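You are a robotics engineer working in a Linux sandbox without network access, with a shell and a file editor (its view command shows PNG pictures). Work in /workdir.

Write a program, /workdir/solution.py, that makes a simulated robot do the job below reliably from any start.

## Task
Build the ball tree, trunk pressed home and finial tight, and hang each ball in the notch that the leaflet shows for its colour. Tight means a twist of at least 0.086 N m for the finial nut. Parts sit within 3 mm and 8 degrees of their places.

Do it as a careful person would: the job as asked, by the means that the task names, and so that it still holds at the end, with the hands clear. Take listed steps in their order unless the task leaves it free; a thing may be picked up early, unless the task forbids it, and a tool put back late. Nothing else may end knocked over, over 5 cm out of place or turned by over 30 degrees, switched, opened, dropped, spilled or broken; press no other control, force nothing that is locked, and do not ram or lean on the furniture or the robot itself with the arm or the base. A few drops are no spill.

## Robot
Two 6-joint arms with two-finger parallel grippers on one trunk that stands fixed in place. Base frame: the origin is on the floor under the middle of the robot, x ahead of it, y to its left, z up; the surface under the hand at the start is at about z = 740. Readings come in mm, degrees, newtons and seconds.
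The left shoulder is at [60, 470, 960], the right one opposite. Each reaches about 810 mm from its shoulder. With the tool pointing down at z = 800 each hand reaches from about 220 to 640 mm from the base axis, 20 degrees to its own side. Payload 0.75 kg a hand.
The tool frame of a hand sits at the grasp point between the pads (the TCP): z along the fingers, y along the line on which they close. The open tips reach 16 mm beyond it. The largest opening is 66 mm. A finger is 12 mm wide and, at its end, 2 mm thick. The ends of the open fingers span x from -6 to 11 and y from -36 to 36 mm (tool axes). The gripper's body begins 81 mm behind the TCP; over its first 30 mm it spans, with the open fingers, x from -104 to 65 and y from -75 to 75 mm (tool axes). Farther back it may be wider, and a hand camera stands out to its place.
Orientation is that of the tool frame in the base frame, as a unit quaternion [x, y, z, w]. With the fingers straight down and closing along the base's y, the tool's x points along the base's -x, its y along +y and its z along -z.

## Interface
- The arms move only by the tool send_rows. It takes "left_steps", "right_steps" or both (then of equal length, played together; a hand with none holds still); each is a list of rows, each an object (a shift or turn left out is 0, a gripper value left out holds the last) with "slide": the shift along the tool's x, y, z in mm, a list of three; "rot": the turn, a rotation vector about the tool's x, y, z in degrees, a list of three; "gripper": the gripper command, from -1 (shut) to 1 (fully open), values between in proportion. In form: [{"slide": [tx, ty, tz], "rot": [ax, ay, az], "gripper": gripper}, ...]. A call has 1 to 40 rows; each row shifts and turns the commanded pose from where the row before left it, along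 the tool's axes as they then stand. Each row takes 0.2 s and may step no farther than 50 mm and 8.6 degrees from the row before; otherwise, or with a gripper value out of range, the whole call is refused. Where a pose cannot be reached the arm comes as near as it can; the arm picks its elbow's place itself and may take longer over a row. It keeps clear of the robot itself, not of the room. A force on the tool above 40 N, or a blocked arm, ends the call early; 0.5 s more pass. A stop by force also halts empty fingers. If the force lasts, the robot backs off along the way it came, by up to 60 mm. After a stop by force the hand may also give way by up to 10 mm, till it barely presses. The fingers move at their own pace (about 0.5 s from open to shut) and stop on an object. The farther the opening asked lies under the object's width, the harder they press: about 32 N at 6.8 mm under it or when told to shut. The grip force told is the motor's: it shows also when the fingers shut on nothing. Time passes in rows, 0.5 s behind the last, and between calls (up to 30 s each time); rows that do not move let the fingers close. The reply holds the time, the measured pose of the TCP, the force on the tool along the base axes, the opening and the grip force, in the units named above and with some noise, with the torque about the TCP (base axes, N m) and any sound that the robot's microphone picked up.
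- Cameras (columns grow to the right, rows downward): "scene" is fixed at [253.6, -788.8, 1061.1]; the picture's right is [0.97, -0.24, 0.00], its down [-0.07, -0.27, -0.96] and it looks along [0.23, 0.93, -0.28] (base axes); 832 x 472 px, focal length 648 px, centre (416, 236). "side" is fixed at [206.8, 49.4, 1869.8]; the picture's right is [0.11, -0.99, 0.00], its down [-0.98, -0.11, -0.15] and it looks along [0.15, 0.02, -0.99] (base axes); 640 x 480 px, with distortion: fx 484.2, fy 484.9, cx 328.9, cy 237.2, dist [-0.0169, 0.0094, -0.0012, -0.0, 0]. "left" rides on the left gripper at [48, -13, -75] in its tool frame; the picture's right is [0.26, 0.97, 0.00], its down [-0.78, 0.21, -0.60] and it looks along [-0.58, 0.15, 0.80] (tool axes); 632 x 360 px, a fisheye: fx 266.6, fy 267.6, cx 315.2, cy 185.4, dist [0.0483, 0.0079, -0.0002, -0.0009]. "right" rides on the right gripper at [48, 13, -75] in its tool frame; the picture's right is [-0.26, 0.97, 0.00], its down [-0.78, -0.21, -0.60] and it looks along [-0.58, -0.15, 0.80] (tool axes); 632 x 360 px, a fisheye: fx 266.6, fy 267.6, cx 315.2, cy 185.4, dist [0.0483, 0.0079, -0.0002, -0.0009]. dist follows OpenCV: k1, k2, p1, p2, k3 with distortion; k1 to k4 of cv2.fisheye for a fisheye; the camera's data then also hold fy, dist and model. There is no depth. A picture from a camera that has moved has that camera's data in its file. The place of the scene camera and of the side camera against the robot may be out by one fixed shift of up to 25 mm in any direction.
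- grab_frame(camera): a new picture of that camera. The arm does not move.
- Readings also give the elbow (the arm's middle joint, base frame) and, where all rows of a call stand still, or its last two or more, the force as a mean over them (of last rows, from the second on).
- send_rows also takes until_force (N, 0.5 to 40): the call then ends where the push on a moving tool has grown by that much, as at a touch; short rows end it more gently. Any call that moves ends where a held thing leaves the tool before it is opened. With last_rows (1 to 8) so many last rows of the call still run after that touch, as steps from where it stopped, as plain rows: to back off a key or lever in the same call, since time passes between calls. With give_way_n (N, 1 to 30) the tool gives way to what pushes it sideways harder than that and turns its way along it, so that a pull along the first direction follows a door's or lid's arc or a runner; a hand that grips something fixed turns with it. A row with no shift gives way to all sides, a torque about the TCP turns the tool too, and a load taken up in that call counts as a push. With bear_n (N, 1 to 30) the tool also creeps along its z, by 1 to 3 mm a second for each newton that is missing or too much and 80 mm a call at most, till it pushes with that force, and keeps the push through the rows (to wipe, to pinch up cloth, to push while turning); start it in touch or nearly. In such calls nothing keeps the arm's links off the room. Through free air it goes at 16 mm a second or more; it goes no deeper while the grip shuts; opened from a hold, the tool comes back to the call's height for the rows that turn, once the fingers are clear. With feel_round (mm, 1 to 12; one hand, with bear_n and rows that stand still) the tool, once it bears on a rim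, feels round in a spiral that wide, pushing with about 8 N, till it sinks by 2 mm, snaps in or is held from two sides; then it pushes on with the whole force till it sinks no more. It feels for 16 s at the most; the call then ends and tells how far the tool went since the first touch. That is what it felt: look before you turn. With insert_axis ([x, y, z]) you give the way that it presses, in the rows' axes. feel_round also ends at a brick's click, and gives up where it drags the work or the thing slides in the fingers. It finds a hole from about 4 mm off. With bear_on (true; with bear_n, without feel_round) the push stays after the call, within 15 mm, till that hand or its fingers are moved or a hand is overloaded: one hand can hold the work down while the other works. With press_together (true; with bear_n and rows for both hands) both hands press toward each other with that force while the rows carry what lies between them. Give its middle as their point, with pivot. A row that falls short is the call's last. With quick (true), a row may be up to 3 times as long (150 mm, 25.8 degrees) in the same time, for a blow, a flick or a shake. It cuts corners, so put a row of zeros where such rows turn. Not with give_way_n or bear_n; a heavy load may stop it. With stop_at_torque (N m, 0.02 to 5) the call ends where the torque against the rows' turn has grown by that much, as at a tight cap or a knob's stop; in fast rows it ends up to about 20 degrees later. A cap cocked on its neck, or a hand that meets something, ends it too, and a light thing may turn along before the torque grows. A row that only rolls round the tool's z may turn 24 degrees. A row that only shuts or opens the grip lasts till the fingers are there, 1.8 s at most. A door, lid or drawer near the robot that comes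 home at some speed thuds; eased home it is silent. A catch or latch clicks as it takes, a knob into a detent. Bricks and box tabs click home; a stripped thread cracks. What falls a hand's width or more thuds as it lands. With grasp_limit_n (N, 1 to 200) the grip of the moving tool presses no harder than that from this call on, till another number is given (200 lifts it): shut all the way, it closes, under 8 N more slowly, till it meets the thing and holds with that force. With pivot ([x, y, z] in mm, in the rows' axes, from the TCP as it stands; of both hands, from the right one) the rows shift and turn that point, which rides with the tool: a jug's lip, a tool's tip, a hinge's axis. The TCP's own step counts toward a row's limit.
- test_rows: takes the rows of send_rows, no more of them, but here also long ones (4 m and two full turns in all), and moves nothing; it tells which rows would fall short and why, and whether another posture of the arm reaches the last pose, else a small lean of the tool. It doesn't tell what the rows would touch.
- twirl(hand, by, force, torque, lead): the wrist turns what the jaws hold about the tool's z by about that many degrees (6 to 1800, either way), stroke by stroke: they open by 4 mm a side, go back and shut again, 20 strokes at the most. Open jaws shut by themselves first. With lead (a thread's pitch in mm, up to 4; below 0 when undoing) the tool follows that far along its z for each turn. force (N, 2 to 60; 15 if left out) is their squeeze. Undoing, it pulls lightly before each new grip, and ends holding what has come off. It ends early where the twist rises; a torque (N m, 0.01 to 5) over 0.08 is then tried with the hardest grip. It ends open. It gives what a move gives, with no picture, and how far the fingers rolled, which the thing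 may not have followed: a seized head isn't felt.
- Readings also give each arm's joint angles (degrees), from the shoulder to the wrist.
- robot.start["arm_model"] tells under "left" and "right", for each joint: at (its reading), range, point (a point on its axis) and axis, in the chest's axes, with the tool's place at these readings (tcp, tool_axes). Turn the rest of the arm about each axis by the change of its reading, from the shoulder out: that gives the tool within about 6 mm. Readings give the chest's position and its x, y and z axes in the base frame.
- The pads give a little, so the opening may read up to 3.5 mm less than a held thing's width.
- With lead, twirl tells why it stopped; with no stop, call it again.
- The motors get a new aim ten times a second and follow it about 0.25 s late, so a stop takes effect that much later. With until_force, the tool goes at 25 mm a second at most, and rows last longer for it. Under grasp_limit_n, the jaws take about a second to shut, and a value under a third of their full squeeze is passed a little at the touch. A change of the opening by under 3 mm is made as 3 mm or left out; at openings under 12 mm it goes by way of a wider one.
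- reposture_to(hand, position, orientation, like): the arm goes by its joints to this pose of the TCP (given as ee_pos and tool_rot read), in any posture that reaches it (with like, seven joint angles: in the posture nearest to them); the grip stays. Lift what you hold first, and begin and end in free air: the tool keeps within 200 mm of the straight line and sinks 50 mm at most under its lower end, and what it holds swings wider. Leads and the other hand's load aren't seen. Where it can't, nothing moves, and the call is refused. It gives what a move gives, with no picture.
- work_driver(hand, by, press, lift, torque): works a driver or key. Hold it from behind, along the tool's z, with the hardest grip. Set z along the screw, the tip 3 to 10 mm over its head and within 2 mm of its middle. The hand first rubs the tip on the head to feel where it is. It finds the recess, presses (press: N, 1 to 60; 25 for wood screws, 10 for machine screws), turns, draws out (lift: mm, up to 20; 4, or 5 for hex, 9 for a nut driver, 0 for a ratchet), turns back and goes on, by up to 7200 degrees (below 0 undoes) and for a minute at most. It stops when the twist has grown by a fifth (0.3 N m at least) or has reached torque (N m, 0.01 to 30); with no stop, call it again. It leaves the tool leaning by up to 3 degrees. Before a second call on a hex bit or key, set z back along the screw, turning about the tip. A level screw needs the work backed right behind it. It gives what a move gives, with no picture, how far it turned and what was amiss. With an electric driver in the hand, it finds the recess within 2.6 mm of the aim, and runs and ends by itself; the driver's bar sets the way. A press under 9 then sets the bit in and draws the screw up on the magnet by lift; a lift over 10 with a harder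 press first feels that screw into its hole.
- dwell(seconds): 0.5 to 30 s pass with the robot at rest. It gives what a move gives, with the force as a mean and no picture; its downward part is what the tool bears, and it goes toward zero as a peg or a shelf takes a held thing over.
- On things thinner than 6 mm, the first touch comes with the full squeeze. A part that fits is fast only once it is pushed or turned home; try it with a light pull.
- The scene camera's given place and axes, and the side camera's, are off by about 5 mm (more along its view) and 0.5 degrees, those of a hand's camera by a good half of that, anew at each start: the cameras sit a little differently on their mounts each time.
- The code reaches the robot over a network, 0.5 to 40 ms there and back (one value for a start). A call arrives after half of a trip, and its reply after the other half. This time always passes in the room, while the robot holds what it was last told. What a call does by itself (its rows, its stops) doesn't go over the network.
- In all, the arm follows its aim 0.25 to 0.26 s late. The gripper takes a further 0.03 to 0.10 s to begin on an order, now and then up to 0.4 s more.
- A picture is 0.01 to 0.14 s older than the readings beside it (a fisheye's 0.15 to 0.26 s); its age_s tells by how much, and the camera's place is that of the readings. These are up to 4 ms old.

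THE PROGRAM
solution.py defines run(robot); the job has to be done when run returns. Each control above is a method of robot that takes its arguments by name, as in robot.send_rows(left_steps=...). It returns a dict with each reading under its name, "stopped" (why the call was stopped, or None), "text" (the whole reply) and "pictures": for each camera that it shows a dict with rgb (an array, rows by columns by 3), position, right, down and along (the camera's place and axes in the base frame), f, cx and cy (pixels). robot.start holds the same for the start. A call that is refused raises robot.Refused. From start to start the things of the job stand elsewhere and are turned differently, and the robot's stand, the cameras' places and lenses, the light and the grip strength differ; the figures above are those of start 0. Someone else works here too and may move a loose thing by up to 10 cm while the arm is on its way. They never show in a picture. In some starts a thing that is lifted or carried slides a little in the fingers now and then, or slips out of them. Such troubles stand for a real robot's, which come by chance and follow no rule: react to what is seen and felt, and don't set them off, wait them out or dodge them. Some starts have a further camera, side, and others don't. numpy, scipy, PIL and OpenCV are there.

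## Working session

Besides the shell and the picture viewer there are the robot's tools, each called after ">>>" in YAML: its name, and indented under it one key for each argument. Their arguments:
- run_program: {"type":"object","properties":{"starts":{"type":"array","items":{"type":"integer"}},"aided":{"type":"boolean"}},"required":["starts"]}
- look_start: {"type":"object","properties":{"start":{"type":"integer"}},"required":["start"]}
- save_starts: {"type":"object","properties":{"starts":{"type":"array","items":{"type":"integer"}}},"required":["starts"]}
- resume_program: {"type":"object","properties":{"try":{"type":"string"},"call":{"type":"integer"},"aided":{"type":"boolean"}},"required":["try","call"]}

Start 0 reads:
time: 0.0
left_ee_pos: [352.4, 683.1, 989.9]
left_tool_rot: [0.0, 1.0, -0.008, -0.012]
left_contact_force: [-1.3, -0.5, 0.7]
left_torque: [-0.03, 0.02, 0.0]
left_grip_width: 66.1
left_grasp_force: 0.0
left_joint angles: [-36.1, 2.9, 0.0, 100.0, -0.1, 78.7, -36.1]
left_elbow: [119.9, 514.1, 1257.2]
right_ee_pos: [355.6, -218.6, 1003.8]
right_tool_rot: [-0.001, 1.0, -0.007, -0.008]
right_contact_force: [-1.4, 0.1, 0.0]
right_torque: [0.05, 0.01, 0.0]
right_grip_width: 66.1
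right_grasp_force: 0.1
right_joint angles: [40.4, 7.1, 0.0, 91.9, 0.0, 82.2, 40.2]
right_elbow: [133.1, -408.0, 1249.8]
chest position: [0.0, -0.1, 960.0]
chest axes: [[1.0, -0.0004, 0.0], [0.0004, 1.0, 0.0], [0.0, 0.0, 1.0]]
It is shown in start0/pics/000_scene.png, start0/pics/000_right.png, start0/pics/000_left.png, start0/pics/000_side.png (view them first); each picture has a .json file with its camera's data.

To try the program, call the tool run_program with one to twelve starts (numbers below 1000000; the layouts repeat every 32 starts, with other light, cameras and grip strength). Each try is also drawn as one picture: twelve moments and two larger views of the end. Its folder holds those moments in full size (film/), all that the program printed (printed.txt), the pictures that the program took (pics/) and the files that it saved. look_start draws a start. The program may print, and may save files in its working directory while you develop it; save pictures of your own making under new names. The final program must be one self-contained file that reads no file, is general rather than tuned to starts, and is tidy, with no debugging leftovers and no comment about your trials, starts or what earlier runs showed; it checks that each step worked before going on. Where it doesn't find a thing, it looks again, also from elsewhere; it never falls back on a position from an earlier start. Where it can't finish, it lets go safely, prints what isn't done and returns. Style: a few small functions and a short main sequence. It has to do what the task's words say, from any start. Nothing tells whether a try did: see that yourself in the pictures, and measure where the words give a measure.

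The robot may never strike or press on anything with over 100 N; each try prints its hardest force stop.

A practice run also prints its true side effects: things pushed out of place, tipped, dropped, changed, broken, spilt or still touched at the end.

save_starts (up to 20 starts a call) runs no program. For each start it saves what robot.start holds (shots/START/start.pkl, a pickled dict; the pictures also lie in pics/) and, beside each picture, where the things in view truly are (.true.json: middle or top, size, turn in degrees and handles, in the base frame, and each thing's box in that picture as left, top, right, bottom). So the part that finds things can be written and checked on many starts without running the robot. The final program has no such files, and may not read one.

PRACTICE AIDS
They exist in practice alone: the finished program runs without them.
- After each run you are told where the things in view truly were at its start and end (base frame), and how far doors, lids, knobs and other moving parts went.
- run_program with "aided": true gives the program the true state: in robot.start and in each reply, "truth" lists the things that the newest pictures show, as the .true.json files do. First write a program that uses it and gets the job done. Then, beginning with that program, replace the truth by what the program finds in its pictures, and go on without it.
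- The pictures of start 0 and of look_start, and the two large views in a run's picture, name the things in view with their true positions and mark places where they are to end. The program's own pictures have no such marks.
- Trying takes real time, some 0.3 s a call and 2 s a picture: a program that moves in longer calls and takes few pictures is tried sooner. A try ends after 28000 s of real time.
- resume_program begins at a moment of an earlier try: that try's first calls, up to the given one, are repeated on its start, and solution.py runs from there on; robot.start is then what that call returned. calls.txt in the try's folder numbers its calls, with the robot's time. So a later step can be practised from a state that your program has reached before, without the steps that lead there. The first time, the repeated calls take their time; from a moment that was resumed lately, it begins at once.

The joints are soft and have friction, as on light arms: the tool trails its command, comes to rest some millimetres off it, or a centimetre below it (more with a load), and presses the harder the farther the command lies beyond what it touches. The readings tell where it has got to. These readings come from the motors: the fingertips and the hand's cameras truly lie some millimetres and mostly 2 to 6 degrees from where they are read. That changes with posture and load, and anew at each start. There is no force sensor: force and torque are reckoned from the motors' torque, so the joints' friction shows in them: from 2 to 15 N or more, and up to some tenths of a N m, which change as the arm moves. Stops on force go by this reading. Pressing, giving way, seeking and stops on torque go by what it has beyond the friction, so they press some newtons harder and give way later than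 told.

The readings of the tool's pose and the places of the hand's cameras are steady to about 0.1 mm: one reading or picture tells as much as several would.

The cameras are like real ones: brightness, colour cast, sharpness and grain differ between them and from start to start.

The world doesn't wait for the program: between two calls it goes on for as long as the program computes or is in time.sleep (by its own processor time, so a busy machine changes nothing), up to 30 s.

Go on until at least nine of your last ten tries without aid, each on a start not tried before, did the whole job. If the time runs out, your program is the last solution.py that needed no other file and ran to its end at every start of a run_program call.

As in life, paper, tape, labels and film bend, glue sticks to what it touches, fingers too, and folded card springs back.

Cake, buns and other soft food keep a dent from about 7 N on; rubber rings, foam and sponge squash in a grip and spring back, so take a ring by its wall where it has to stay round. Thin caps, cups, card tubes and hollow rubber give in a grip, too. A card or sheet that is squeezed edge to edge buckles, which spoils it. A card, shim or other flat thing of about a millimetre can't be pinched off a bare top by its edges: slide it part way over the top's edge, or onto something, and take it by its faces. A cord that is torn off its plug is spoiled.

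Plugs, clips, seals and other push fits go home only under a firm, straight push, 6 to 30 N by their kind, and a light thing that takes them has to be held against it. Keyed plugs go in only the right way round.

```bash
cd /workdir; ls -laR . | head -50; for f in start0/pics/*.json; do echo $f; cat $f; echo; done; nproc; free -g; python3 -V
```

```text
.:
total 16
drwxr-xr-x  4 agent agent 4096 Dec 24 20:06 .
drwxr-xr-x 22 root  root  4096 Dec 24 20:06 ..
drwxr-xr-x  2 agent agent 4096 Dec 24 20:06 pics
drwxr-xr-x  3 agent agent 4096 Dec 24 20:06 start0

./pics:
total 8
drwxr-xr-x 2 agent agent 4096 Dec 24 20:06 .
drwxr-xr-x 4 agent agent 4096 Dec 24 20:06 ..

./start0:
total 12
drwxr-xr-x 3 agent agent 4096 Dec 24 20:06 .
drwxr-xr-x 4 agent agent 4096 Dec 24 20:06 ..
drwxr-xr-x 2 agent agent 4096 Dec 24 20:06 pics

./start0/pics:
total 1648
drwxr-xr-x 2 agent agent   4096 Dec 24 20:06 .
drwxr-xr-x 3 agent agent   4096 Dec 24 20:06 ..
-rw-r--r-- 1 agent agent    273 Jan  1  1970 000_left.json
-rw-r--r-- 1 agent agent 259133 Jan  1  1970 000_left.png
-rw-r--r-- 1 agent agent    276 Jan  1  1970 000_right.json
-rw-r--r-- 1 agent agent 370428 Jan  1  1970 000_right.png
-rw-r--r-- 1 agent agent    196 Jan  1  1970 000_scene.json
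-rw-r--r-- 1 agent agent 603868 Jan  1  1970 000_scene.png
-rw-r--r-- 1 agent agent    270 Jan  1  1970 000_side.json
-rw-r--r-- 1 agent agent 418249 Jan  1  1970 000_side.png
start0/pics/000_left.json
{"position": [305.8, 671.7, 1066.0], "right": [-0.2581, 0.966, -0.0086], "down": [0.7879, 0.2156, 0.5769], "along": [0.5592, 0.1422, -0.8168], "f": 266.6, "cx": 315.2, "cy": 185.4, "fy": 267.6, "dist": [0.0483, 0.0079, -0.0002, -0.0009], "model": "fisheye", "age_s": 0.248}
start0/pics/000_right.json
{"position": [308.3, -205.3, 1078.7], "right": [0.2525, 0.9675, -0.0164], "down": [0.7847, -0.1948, 0.5885], "along": [0.5661, -0.1614, -0.8083], "f": 266.6, "cx": 315.2, "cy": 185.4, "fy": 267.6, "dist": [0.0483, 0.0079, -0.0002, -0.0009], "model": "fisheye", "age_s": 0.229}
start0/pics/000_scene.json
{"position": [253.6, -788.8, 1061.1], "right": [0.971, -0.2392, 0.0], "down": [-0.0663, -0.2693, -0.9608], "along": [0.2298, 0.9329, -0.2774], "f": 648.4, "cx": 416.0, "cy": 236.0, "age_s": 0.091}
start0/pics/000_side.json
{"position": [206.8, 49.4, 1869.8], "right": [0.1109, -0.9938, 0.0], "down": [-0.9818, -0.1095, -0.155], "along": [0.154, 0.0172, -0.9879], "f": 484.2, "cx": 328.9, "cy": 237.2, "fy": 484.9, "dist": [-0.0169, 0.0094, -0.0012, -0.0, 0], "model": "radial", "age_s": 0.121}
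2
               total        used        free      shared  buff/cache   available
Mem:               3           0           3           0           0           3
Swap:              0           0           0
Python 3.13.15
```

View /workdir/start0/pics/000_scene.png

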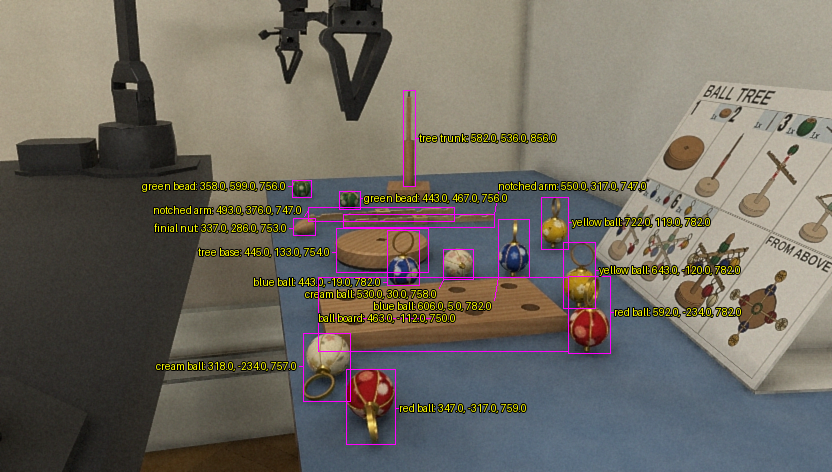

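View /workdir/start0/pics/000_right.png

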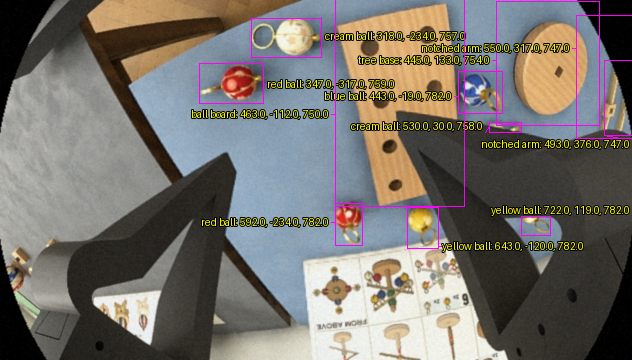

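View /workdir/start0/pics/000_left.png

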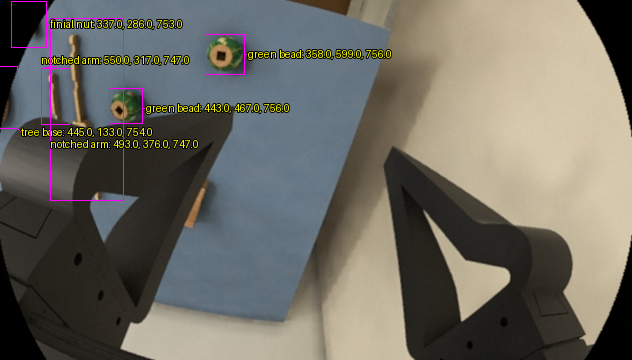

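View /workdir/start0/pics/000_side.png

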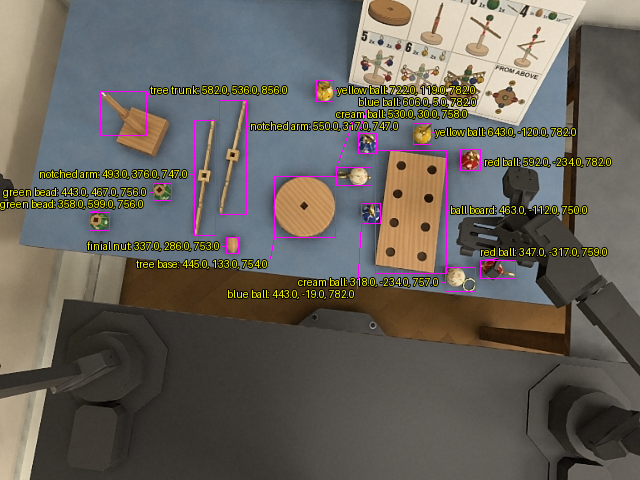

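>>> save_starts:
  starts: [0,1,2,3,4,5,6,7,8,9,10,11,12,13,14,15]

```text
shots/0: start.pkl, pics/000_scene.true.json, pics/000_right.true.json, pics/000_left.true.json, pics/000_side.true.json
shots/1: start.pkl, pics/000_scene.true.json, pics/000_right.true.json, pics/000_left.true.json, pics/000_side.true.json
shots/2: start.pkl, pics/000_scene.true.json, pics/000_right.true.json, pics/000_left.true.json, pics/000_side.true.json
shots/3: start.pkl, pics/000_scene.true.json, pics/000_right.true.json, pics/000_left.true.json, pics/000_side.true.json
shots/4: start.pkl, pics/000_scene.true.json, pics/000_right.true.json, pics/000_left.true.json, pics/000_side.true.json
shots/5: start.pkl, pics/000_scene.true.json, pics/000_right.true.json, pics/000_left.true.json, pics/000_side.true.json
shots/6: start.pkl, pics/000_scene.true.json, pics/000_right.true.json, pics/000_left.true.json, pics/000_side.true.json
shots/7: start.pkl, pics/000_scene.true.json, pics/000_right.true.json, pics/000_left.true.json, pics/000_side.true.json
shots/8: start.pkl, pics/000_scene.true.json, pics/000_right.true.json, pics/000_left.true.json, pics/000_side.true.json
shots/9: start.pkl, pics/000_scene.true.json, pics/000_right.true.json, pics/000_left.true.json, pics/000_side.true.json
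shots/10: start.pkl, pics/000_scene.true.json, pics/000_right.true.json, pics/000_left.true.json, pics/000_side.true.json
shots/11: start.pkl, pics/000_scene.true.json, pics/000_right.true.json, pics/000_left.true.json, pics/000_side.true.json
shots/12: start.pkl, pics/000_scene.true.json, pics/000_right.true.json, pics/000_left.true.json, pics/000_side.true.json
shots/13: start.pkl, pics/000_scene.true.json, pics/000_right.true.json, pics/000_left.true.json, pics/000_side.true.json
shots/14: start.pkl, pics/000_scene.true.json, pics/000_right.true.json, pics/000_left.true.json, pics/000_side.true.json
shots/15: start.pkl, pics/000_scene.true.json, pics/000_right.true.json, pics/000_left.true.json, pics/000_side.true.json
```

>>> save_starts:
  starts: [16,17,18,19,20,21,22,23,24,25,26,27,28,29,30,31]

```text
shots/16: start.pkl, pics/000_scene.true.json, pics/000_right.true.json, pics/000_left.true.json, pics/000_side.true.json
shots/17: start.pkl, pics/000_scene.true.json, pics/000_right.true.json, pics/000_left.true.json, pics/000_side.true.json
shots/18: start.pkl, pics/000_scene.true.json, pics/000_right.true.json, pics/000_left.true.json, pics/000_side.true.json
shots/19: start.pkl, pics/000_scene.true.json, pics/000_right.true.json, pics/000_left.true.json, pics/000_side.true.json
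shots/20: start.pkl, pics/000_scene.true.json, pics/000_right.true.json, pics/000_left.true.json, pics/000_side.true.json
shots/21: start.pkl, pics/000_scene.true.json, pics/000_right.true.json, pics/000_left.true.json, pics/000_side.true.json
shots/22: start.pkl, pics/000_scene.true.json, pics/000_right.true.json, pics/000_left.true.json, pics/000_side.true.json
shots/23: start.pkl, pics/000_scene.true.json, pics/000_right.true.json, pics/000_left.true.json, pics/000_side.true.json
shots/24: start.pkl, pics/000_scene.true.json, pics/000_right.true.json, pics/000_left.true.json, pics/000_side.true.json
shots/25: start.pkl, pics/000_scene.true.json, pics/000_right.true.json, pics/000_left.true.json, pics/000_side.true.json
shots/26: start.pkl, pics/000_scene.true.json, pics/000_right.true.json, pics/000_left.true.json, pics/000_side.true.json
shots/27: start.pkl, pics/000_scene.true.json, pics/000_right.true.json, pics/000_left.true.json, pics/000_side.true.json
shots/28: start.pkl, pics/000_scene.true.json, pics/000_right.true.json, pics/000_left.true.json, pics/000_side.true.json
shots/29: start.pkl, pics/000_scene.true.json, pics/000_right.true.json, pics/000_left.true.json, pics/000_side.true.json
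shots/30: start.pkl, pics/000_scene.true.json, pics/000_right.true.json, pics/000_left.true.json, pics/000_side.true.json
shots/31: start.pkl, pics/000_scene.true.json, pics/000_right.true.json, pics/000_left.true.json, pics/000_side.true.json
```

```bash
cd /workdir; ls -R shots/0; cat shots/0/pics/000_side.true.json; echo; python3 -c "
import pickle
s=pickle.load(open('shots/0/start.pkl','rb'))
for k,v in s.items():
    if k=='pictures':
        for c,p in v.items(): print(c,{a:(b if a!='rgb' else b.shape) for a,b in p.items()})
    else: print(k,repr(v))
"; pip list 2>/dev/null
```

```text
shots/0:
pics
start.pkl

shots/0/pics:
000_left.json
000_left.png
000_left.true.json
000_right.json
000_right.png
000_right.true.json
000_scene.json
000_scene.png
000_scene.true.json
000_side.json
000_side.png
000_side.true.json
{"time_s": 0.0, "things": [{"name": "tree base", "centre": [445.0, 133.0, 754.0], "size": [140.0, 140.0, 28.0], "yaw": 52.0, "tilt": 0, "foot_top_z": [740.0, 768.0], "box": [274, 176, 335, 237]}, {"name": "notched arm", "centre": [550.0, 317.0, 747.0], "size": [280.0, 26.0, 14.0], "yaw": -4.0, "tilt": 0, "foot_top_z": [740.0, 754.0], "box": [219, 100, 246, 214]}, {"name": "green bead", "centre": [358.0, 599.0, 756.0], "size": [41.0, 41.0, 32.0], "yaw": 0.0, "tilt": 0, "foot_top_z": [740.0, 772.0], "box": [89, 212, 109, 230]}, {"name": "red ball", "centre": [347.0, -317.0, 759.0], "size": [42.0, 42.0, 84.0], "yaw": -9.0, "tilt": 98, "foot_top_z": [730.0, 789.0], "box": [480, 260, 515, 278]}, {"name": "red ball", "centre": [592.0, -234.0, 782.0], "size": [42.0, 42.0, 84.0], "yaw": 126.0, "tilt": 0, "foot_top_z": [740.0, 824.0], "box": [460, 149, 480, 170]}, {"name": "cream ball", "centre": [530.0, 30.0, 758.0], "size": [42.0, 42.0, 84.0], "yaw": 6.0, "tilt":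 101, "foot_top_z": [721.0, 796.0], "box": [336, 167, 371, 185]}, {"name": "cream ball", "centre": [318.0, -234.0, 757.0], "size": [42.0, 42.0, 84.0], "yaw": -145.0, "tilt": 109, "foot_top_z": [719.0, 794.0], "box": [445, 267, 475, 291]}, {"name": "notched arm", "centre": [493.0, 376.0, 747.0], "size": [280.0, 26.0, 14.0], "yaw": 0.0, "tilt": 0, "foot_top_z": [740.0, 754.0], "box": [194, 120, 215, 235]}, {"name": "green bead", "centre": [443.0, 467.0, 756.0], "size": [41.0, 41.0, 32.0], "yaw": 140.0, "tilt": 0, "foot_top_z": [740.0, 772.0], "box": [153, 183, 171, 200]}, {"name": "blue ball", "centre": [443.0, -19.0, 782.0], "size": [42.0, 42.0, 84.0], "yaw": -77.0, "tilt": 0, "foot_top_z": [740.0, 824.0], "box": [361, 203, 380, 223]}, {"name": "blue ball", "centre": [606.0, 5.0, 782.0], "size": [42.0, 42.0, 84.0], "yaw": 157.0, "tilt": 0, "foot_top_z": [740.0, 824.0], "box": [358, 133, 376, 153]}, {"name": "yellow ball", "centre": [722.0, 119.0, 782.0], "size": [42.0, 42.0, 84.0], "yaw": -9.0, "tilt": 0, "foot_top_z": [740.0, 824.0], "box": [316, 80, 333, 101]}, {"name": "yellow ball", "centre": [643.0, -120.0, 782.0], "size": [42.0, 42.0, 84.0], "yaw": -139.0, "tilt": 0, "foot_top_z": [740.0, 824.0], "box": [413, 123, 431, 144]}, {"name": "tree trunk", "centre": [582.0, 536.0, 856.0], "size": [24.0, 24.0, 219.0], "yaw": -104.0, "tilt": 0, "foot_top_z": [746.0, 965.0], "box": [100, 91, 146, 135]}, {"name": "finial nut", "centre": [337.0, 286.0, 753.0], "size": [27.0, 27.0, 35.0], "yaw": -167.0, "tilt": 98, "foot_top_z": [737.0, 769.0], "box": [226, 237, 238, 253]}, {"name": "ball board", "centre": [463.0, -112.0, 750.0], "size": [132.0, 270.0, 20.0], "yaw": -92.0, "tilt": 0, "foot_top_z": [740.0, 760.0], "box": [375, 150, 446, 273]}]}
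stopped None
text 'time: 0.0\nleft_ee_pos: [352.4, 683.1, 989.9]\nleft_tool_rot: [0.0, 1.0, -0.008, -0.012]\nleft_contact_force: [-1.3, -0.5, 0.7]\nleft_torque: [-0.03, 0.02, 0.0]\nleft_grip_width: 66.1\nleft_grasp_force: 0.0\nleft_joint angles: [-36.1, 2.9, 0.0, 100.0, -0.1, 78.7, -36.1]\nleft_elbow: [119.9, 514.1, 1257.2]\nright_ee_pos: [355.6, -218.6, 1003.8]\nright_tool_rot: [-0.001, 1.0, -0.007, -0.008]\nright_contact_force: [-1.4, 0.1, 0.0]\nright_torque: [0.05, 0.01, 0.0]\nright_grip_width: 66.1\nright_grasp_force: 0.1\nright_joint angles: [40.4, 7.1, 0.0, 91.9, 0.0, 82.2, 40.2]\nright_elbow: [133.1, -408.0, 1249.8]\nchest position: [0.0, -0.1, 960.0]\nchest axes: [[1.0, -0.0004, 0.0], [0.0004, 1.0, 0.0], [0.0, 0.0, 1.0]]'
time 0.0
left_ee_pos [352.4, 683.1, 989.9]
left_tool_rot [0.0, 1.0, -0.008, -0.012]
left_contact_force [-1.3, -0.5, 0.7]
left_torque [-0.03, 0.02, 0.0]
left_grip_width 66.1
left_grasp_force 0.0
left_joint angles [-36.1, 2.9, 0.0, 100.0, -0.1, 78.7, -36.1]
left_elbow [119.9, 514.1, 1257.2]
right_ee_pos [355.6, -218.6, 1003.8]
right_tool_rot [-0.001, 1.0, -0.007, -0.008]
right_contact_force [-1.4, 0.1, 0.0]
right_torque [0.05, 0.01, 0.0]
right_grip_width 66.1
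right_grasp_force 0.1
right_joint angles [40.4, 7.1, 0.0, 91.9, 0.0, 82.2, 40.2]
right_elbow [133.1, -408.0, 1249.8]
chest position [0.0, -0.1, 960.0]
chest axes [[1.0, -0.0004, 0.0], [0.0004, 1.0, 0.0], [0.0, 0.0, 1.0]]
scene {'position': array([ 253.6, -788.8, 1061.1]), 'right': array([ 0.971 , -0.2392,  0.    ]), 'down': array([-0.0663, -0.2693, -0.9608]), 'along': array([ 0.2298,  0.9329, -0.2774]), 'f': 648.4, 'cx': 416.0, 'cy': 236.0, 'age_s': 0.091, 'rgb': (472, 832, 3)}
right {'position': array([ 308.3, -205.3, 1078.7]), 'right': array([ 0.2525,  0.9675, -0.0164]), 'down': array([ 0.7847, -0.1948,  0.5885]), 'along': array([ 0.5661, -0.1614, -0.8083]), 'f': 266.6, 'cx': 315.2, 'cy': 185.4, 'fy': 267.6, 'dist': array([ 0.0483,  0.0079, -0.0002, -0.0009]), 'model': 'fisheye', 'age_s': 0.229, 'rgb': (360, 632, 3)}
left {'position': array([ 305.8,  671.7, 1066. ]), 'right': array([-0.2581,  0.966 , -0.0086]), 'down': array([0.7879, 0.2156, 0.5769]), 'along': array([ 0.5592,  0.1422, -0.8168]), 'f': 266.6, 'cx': 315.2, 'cy': 185.4, 'fy': 267.6, 'dist': array([ 0.0483,  0.0079, -0.0002, -0.0009]), 'model': 'fisheye', 'age_s': 0.248, 'rgb': (360, 632, 3)}
side {'position': array([ 206.8,   49.4, 1869.8]), 'right': array([ 0.1109, -0.9938,  0.    ]), 'down': array([-0.9818, -0.1095, -0.155 ]), 'along': array([ 0.154 ,  0.0172, -0.9879]), 'f': 484.2, 'cx': 328.9, 'cy': 237.2, 'fy': 484.9, 'dist': array([-0.0169,  0.0094, -0.0012, -0.    ,  0.    ]), 'model': 'radial', 'age_s': 0.121, 'rgb': (480, 640, 3)}
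arm_model {'left': {'at': [-36.09, 2.88, 0.0, 100.04, -0.08, 78.65, -36.05], 'range': [[-175.0, 175.0], [-104.0, 70.0], [0.0, 0.0], [2.0, 178.0], [-175.0, 175.0], [-105.0, 126.0], [-175.0, 175.0]], 'point': [[60.0, 470.0, -48.1], [60.0, 470.0, 0.0], [60.0, 470.0, 0.0], [120.2, 513.9, 296.6], [277.8, 628.7, 251.9], [356.5, 686.1, 229.6], [354.1, 684.6, 124.9]], 'axis': [[0.0, 0.0, -1.0], [-0.589, 0.8081, 0.0], [0.0, 0.0, 0.0], [-0.589, 0.8081, 0.0], [-0.7877, -0.5741, 0.2235], [-0.5888, 0.8083, 0.0013], [0.0229, 0.0151, 0.9996]], 'slides': [False, False, False, False, False, False, False], 'tcp': [352.0, 683.1, 29.9], 'tool_axes': [[-0.9998, -0.001, 0.0222], [-0.0013, 0.9999, -0.015], [-0.0221, -0.0151, -0.9996]]}, 'right': {'at': [40.42, 7.09, 0.0, 91.87, -0.02, 82.23, 40.2], 'range': [[-175.0, 175.0], [-104.0, 70.0], [0.0, 0.0], [2.0, 178.0], [-175.0, 175.0], [-105.0, 126.0], [-175.0, 175.0]], 'point': [[60.0, -470.0, -48.0], [60.0, -470.0, 0.0], [60.0, -470.0, 0.0], [133.2, -407.7, 290.4], [283.6, -279.6, 259.2], [358.8, -215.5, 243.6], [357.1, -217.0, 138.9]], 'axis': [[0.0, 0.0, 1.0], [-0.6484, 0.7613, 0.0], [0.0, 0.0, 0.0], [-0.6484, 0.7613, 0.0], [0.752, 0.6404, -0.1558], [-0.6484, 0.7613, -0.0003], [-0.0157, -0.0137, -0.9998]], 'slides': [False, False, False, False, False, False, False], 'tcp': [355.7, -218.3, 43.9], 'tool_axes': [[-0.9999, -0.0029, 0.0149], [-0.0031, 0.9999, -0.0136], [-0.0149, -0.0137, -0.9998]]}}
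```

```bash
cd /workdir; mkdir -p v; python3 - <<'E'
import cv2
im=cv2.imread('shots/0/pics/000_scene.png')
cv2.imwrite('v/a.png',cv2.resize(im[60:472,270:832],None,fx=2.6,fy=2.6,interpolation=cv2.INTER_CUBIC))
E
```

```text
(no output)
```

View /workdir/v/a.png

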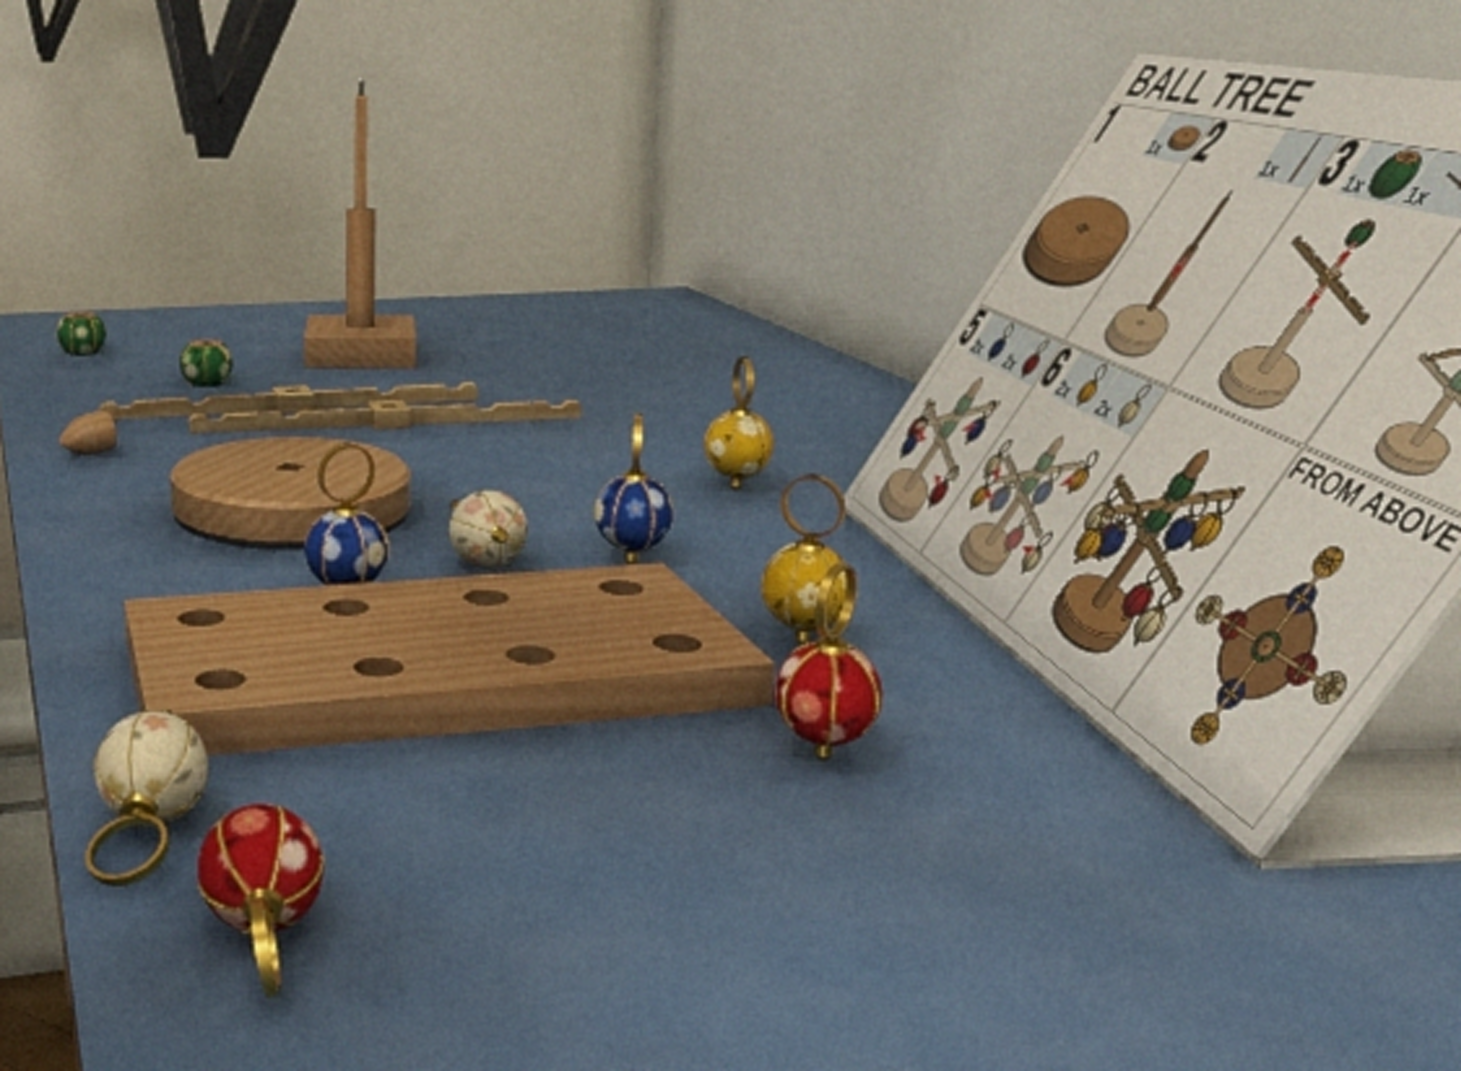

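```bash
cd /workdir; python3 - <<'E'
import cv2,numpy as np
for k in range(2):
    ims=[cv2.imread(f'shots/{i}/pics/000_scene.png') for i in range(1+k*6,7+k*6)]
    cv2.imwrite(f'v/s{k}.png',np.vstack([np.hstack(ims[j*2:j*2+2]) for j in range(3)]))
E
python3 - <<'E'
import json
for i in range(32):
    T={}
    for c in ['side','scene','left','right']:
        for t in json.load(open(f'/workdir/shots/{i}/pics/000_{c}.true.json'))['things']:
            T[(t['name'],tuple(t['centre']))]=t
    if i<5:
        print('---',i)
        for k in sorted(T):
            t=T[k]; print(t['name'],t['centre'],t['size'],t['yaw'],t['tilt'],{a:b for a,b in t.items() if a not in('name','centre','size','yaw','tilt','box','foot_top_z')})
E
```

```text
--- 0
ball board [463.0, -112.0, 750.0] [132.0, 270.0, 20.0] -92.0 0 {}
blue ball [443.0, -19.0, 782.0] [42.0, 42.0, 84.0] -77.0 0 {}
blue ball [606.0, 5.0, 782.0] [42.0, 42.0, 84.0] 157.0 0 {}
cream ball [318.0, -234.0, 757.0] [42.0, 42.0, 84.0] -145.0 109 {}
cream ball [530.0, 30.0, 758.0] [42.0, 42.0, 84.0] 6.0 101 {}
finial nut [337.0, 286.0, 753.0] [27.0, 27.0, 35.0] -167.0 98 {}
green bead [358.0, 599.0, 756.0] [41.0, 41.0, 32.0] 0.0 0 {}
green bead [443.0, 467.0, 756.0] [41.0, 41.0, 32.0] 140.0 0 {}
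notched arm [493.0, 376.0, 747.0] [280.0, 26.0, 14.0] 0.0 0 {}
notched arm [550.0, 317.0, 747.0] [280.0, 26.0, 14.0] -4.0 0 {}
red ball [347.0, -317.0, 759.0] [42.0, 42.0, 84.0] -9.0 98 {}
red ball [592.0, -234.0, 782.0] [42.0, 42.0, 84.0] 126.0 0 {}
tree base [445.0, 133.0, 754.0] [140.0, 140.0, 28.0] 52.0 0 {}
tree trunk [582.0, 536.0, 856.0] [24.0, 24.0, 219.0] -104.0 0 {}
yellow ball [643.0, -120.0, 782.0] [42.0, 42.0, 84.0] -139.0 0 {}
yellow ball [722.0, 119.0, 782.0] [42.0, 42.0, 84.0] -9.0 0 {}
--- 1
ball board [399.0, -54.0, 750.0] [132.0, 270.0, 20.0] -88.0 0 {}
blue ball [296.0, -21.0, 791.0] [42.0, 42.0, 84.0] 2.0 0 {}
blue ball [601.0, -14.0, 782.0] [42.0, 42.0, 84.0] -62.0 0 {}
cream ball [381.0, 175.0, 782.0] [42.0, 42.0, 84.0] -77.0 0 {}
cream ball [566.0, 69.0, 782.0] [42.0, 42.0, 84.0] -8.0 0 {}
finial nut [295.0, 285.0, 753.0] [27.0, 27.0, 35.0] -21.0 98 {}
green bead [346.0, 370.0, 756.0] [41.0, 41.0, 32.0] -121.0 0 {}
green bead [693.0, 468.0, 756.0] [41.0, 41.0, 32.0] 36.0 0 {}
notched arm [400.0, 492.0, 747.0] [280.0, 26.0, 14.0] 179.0 0 {}
notched arm [586.0, 363.0, 747.0] [280.0, 26.0, 14.0] 7.0 0 {}
red ball [454.0, -176.0, 782.0] [42.0, 42.0, 84.0] -27.0 0 {}
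red ball [615.0, -146.0, 782.0] [42.0, 42.0, 84.0] -141.0 0 {}
tree base [543.0, 203.0, 754.0] [140.0, 140.0, 28.0] -151.0 0 {}
tree trunk [419.0, 583.0, 856.0] [24.0, 24.0, 219.0] -66.0 0 {}
yellow ball [344.0, -183.0, 762.0] [42.0, 42.0, 84.0] 89.0 84 {}
yellow ball [365.0, -287.0, 756.0] [42.0, 42.0, 84.0] -91.0 110 {}
--- 2
ball board [371.0, -14.0, 750.0] [132.0, 270.0, 20.0] -90.0 0 {}
blue ball [505.0, 120.0, 756.0] [42.0, 42.0, 84.0] -90.0 110 {}
blue ball [570.0, 153.0, 782.0] [42.0, 42.0, 84.0] -47.0 0 {}
cream ball [252.0, -175.0, 782.0] [42.0, 42.0, 84.0] -15.0 0 {}
cream ball [384.0, -163.0, 782.0] [42.0, 42.0, 84.0] -167.0 0 {}
finial nut [226.0, 248.0, 753.0] [27.0, 27.0, 35.0] -95.0 98 {}
green bead [250.0, 588.0, 756.0] [41.0, 41.0, 32.0] -156.0 0 {}
green bead [285.0, 657.0, 756.0] [41.0, 41.0, 32.0] 91.0 0 {}
notched arm [466.0, 499.0, 747.0] [280.0, 26.0, 14.0] 2.0 0 {}
notched arm [520.0, 436.0, 747.0] [280.0, 26.0, 14.0] 7.0 0 {}
red ball [282.0, 164.0, 782.0] [42.0, 42.0, 84.0] -109.0 0 {}
red ball [464.0, -162.0, 782.0] [42.0, 42.0, 84.0] -14.0 0 {}
tree base [431.0, 263.0, 754.0] [140.0, 140.0, 28.0] -10.0 0 {}
tree trunk [431.0, 608.0, 856.0] [24.0, 24.0, 219.0] -116.0 0 {}
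yellow ball [562.0, 35.0, 782.0] [42.0, 42.0, 84.0] 90.0 0 {}
yellow ball [586.0, 321.0, 782.0] [42.0, 42.0, 84.0] -27.0 0 {}
--- 3
ball board [370.0, -260.0, 750.0] [132.0, 270.0, 20.0] -90.0 0 {}
blue ball [313.0, -428.0, 782.0] [42.0, 42.0, 84.0] 131.0 0 {}
blue ball [396.0, -352.0, 782.0] [42.0, 42.0, 84.0] -9.0 0 {}
cream ball [269.0, -3.0, 782.0] [42.0, 42.0, 84.0] 155.0 0 {}
cream ball [543.0, -114.0, 782.0] [42.0, 42.0, 84.0] -60.0 0 {}
finial nut [527.0, 376.0, 753.0] [27.0, 27.0, 35.0] -69.0 98 {}
green bead [246.0, 314.0, 756.0] [41.0, 41.0, 32.0] -47.0 0 {}
green bead [292.0, 101.0, 756.0] [41.0, 41.0, 32.0] -50.0 0 {}
notched arm [415.0, 213.0, 747.0] [280.0, 26.0, 14.0] -1.0 0 {}
notched arm [464.0, 288.0, 747.0] [280.0, 26.0, 14.0] -178.0 0 {}
red ball [345.0, -34.0, 782.0] [42.0, 42.0, 84.0] -37.0 0 {}
red ball [361.0, 71.0, 782.0] [42.0, 42.0, 84.0] 174.0 0 {}
tree base [479.0, 58.0, 754.0] [140.0, 140.0, 28.0] -82.0 0 {}
tree trunk [370.0, 409.0, 856.0] [24.0, 24.0, 219.0] -100.0 0 {}
yellow ball [462.0, -65.0, 782.0] [42.0, 42.0, 84.0] 118.0 0 {}
yellow ball [535.0, -196.0, 782.0] [42.0, 42.0, 84.0] -170.0 0 {}
--- 4
ball board [420.0, -10.0, 750.0] [132.0, 270.0, 20.0] -90.0 0 {}
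blue ball [538.0, -118.0, 782.0] [42.0, 42.0, 84.0] -157.0 0 {}
blue ball [564.0, 158.0, 782.0] [42.0, 42.0, 84.0] 103.0 0 {}
cream ball [360.0, -141.0, 782.0] [42.0, 42.0, 84.0] -32.0 0 {}
cream ball [625.0, -36.0, 759.0] [42.0, 42.0, 84.0] 89.0 98 {}
finial nut [319.0, 586.0, 753.0] [27.0, 27.0, 35.0] 2.0 98 {}
green bead [293.0, 377.0, 756.0] [41.0, 41.0, 32.0] 79.0 0 {}
green bead [374.0, 739.0, 756.0] [41.0, 41.0, 32.0] -16.0 0 {}
notched arm [487.0, 457.0, 747.0] [280.0, 26.0, 14.0] -2.0 0 {}
notched arm [516.0, 507.0, 747.0] [280.0, 26.0, 14.0] 2.0 0 {}
red ball [405.0, 101.0, 782.0] [42.0, 42.0, 84.0] -171.0 0 {}
red ball [481.0, 123.0, 782.0] [42.0, 42.0, 84.0] -135.0 0 {}
tree base [509.0, 309.0, 754.0] [140.0, 140.0, 28.0] -49.0 0 {}
tree trunk [453.0, 606.0, 856.0] [24.0, 24.0, 219.0] -116.0 0 {}
yellow ball [386.0, -46.0, 791.0] [42.0, 42.0, 84.0] 0.0 0 {}
yellow ball [464.0, -114.0, 782.0] [42.0, 42.0, 84.0] -57.0 0 {}
```

View /workdir/v/s0.png

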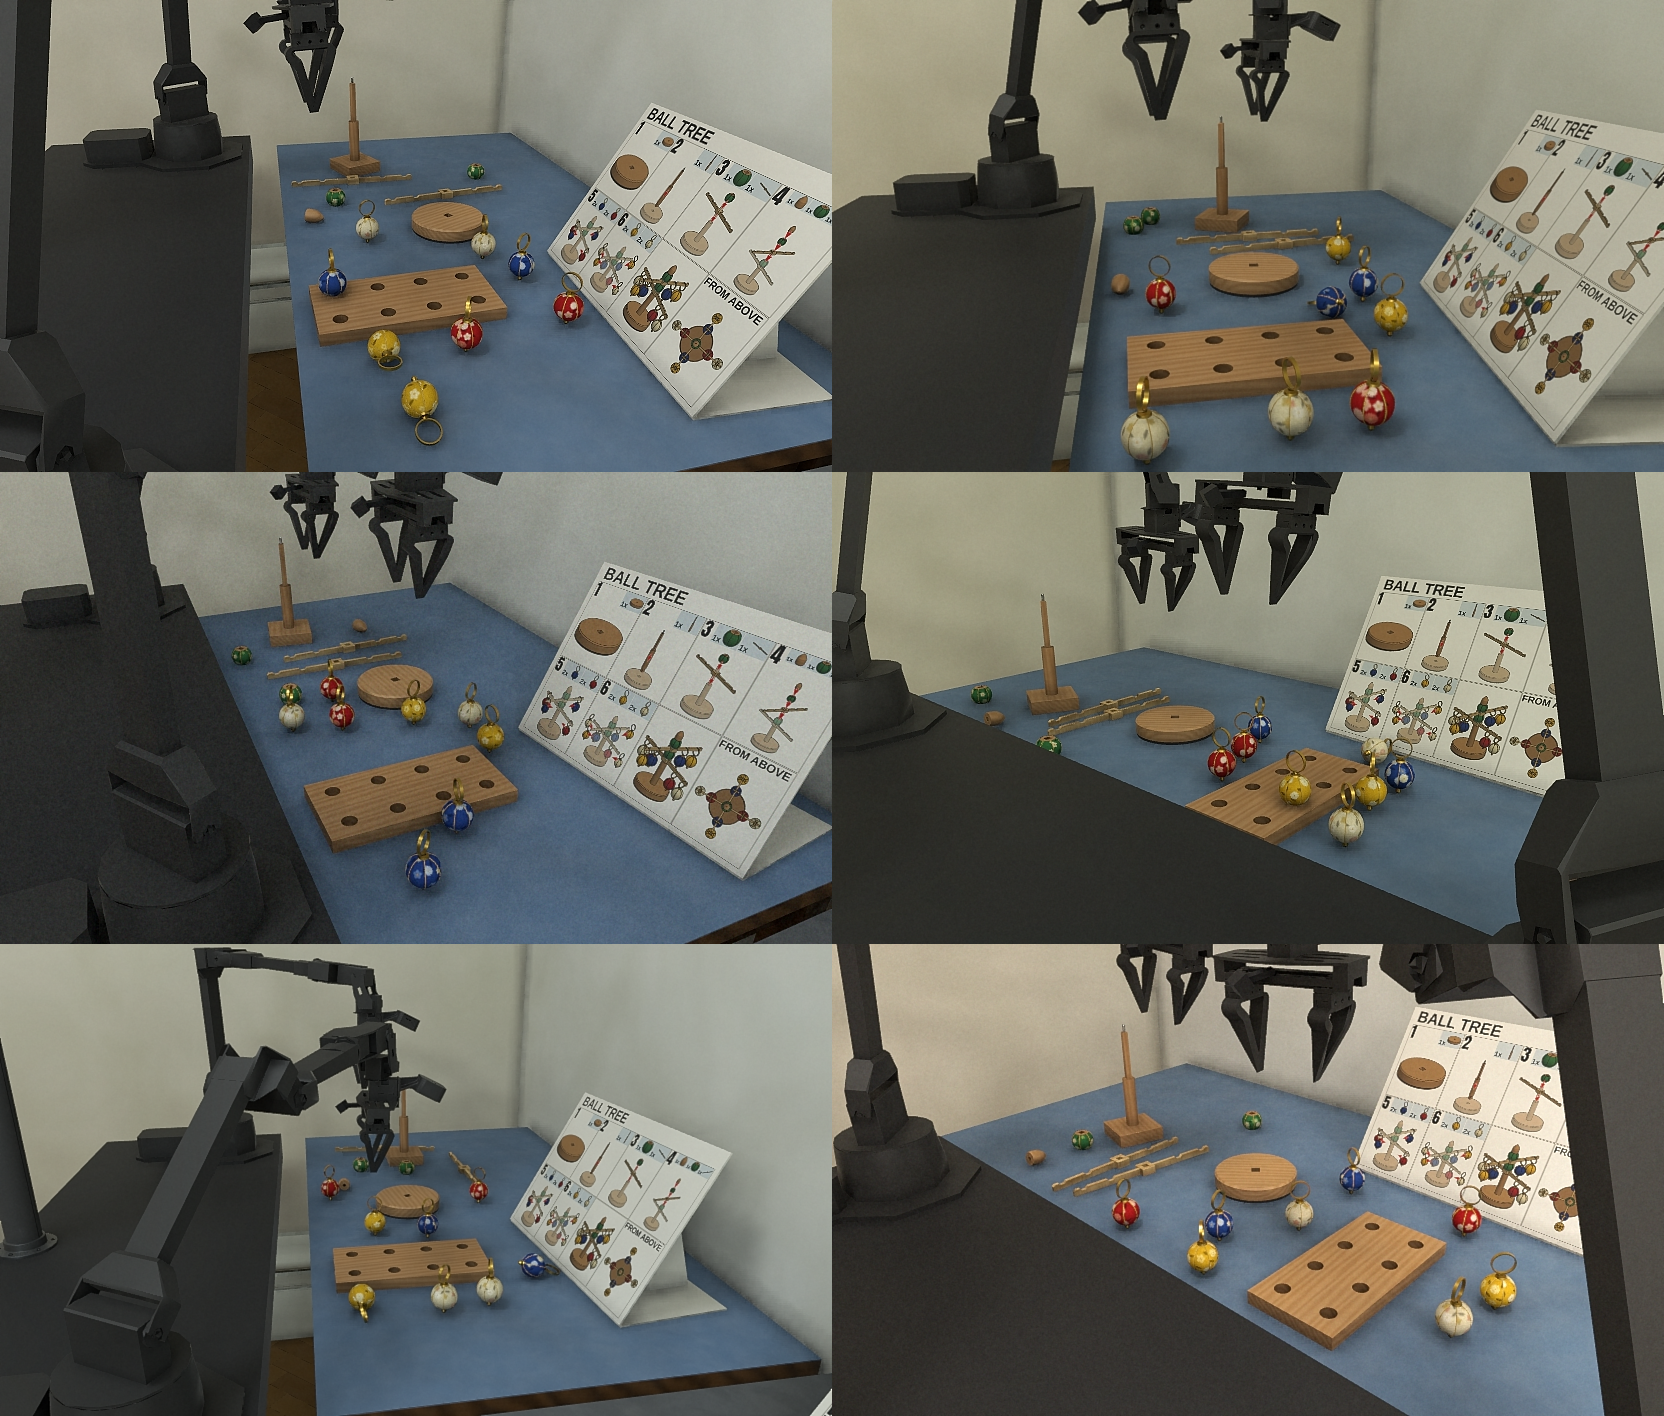

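```bash
cd /workdir; python3 - <<'E'
import cv2,numpy as np
im=cv2.imread('shots/3/pics/000_scene.png')
cv2.imwrite('v/a.png',cv2.resize(im[80:410,510:832],None,fx=4,fy=4,interpolation=cv2.INTER_CUBIC))
ims=[cv2.resize(cv2.imread(f'shots/{i}/pics/000_side.png'),None,fx=0.65,fy=0.65,interpolation=cv2.INTER_AREA) for i in range(16)]
cv2.imwrite(f'v/s0.png',np.vstack([np.hstack(ims[j*4:j*4+4]) for j in range(4)]))
E
```

```text
(no output)
```

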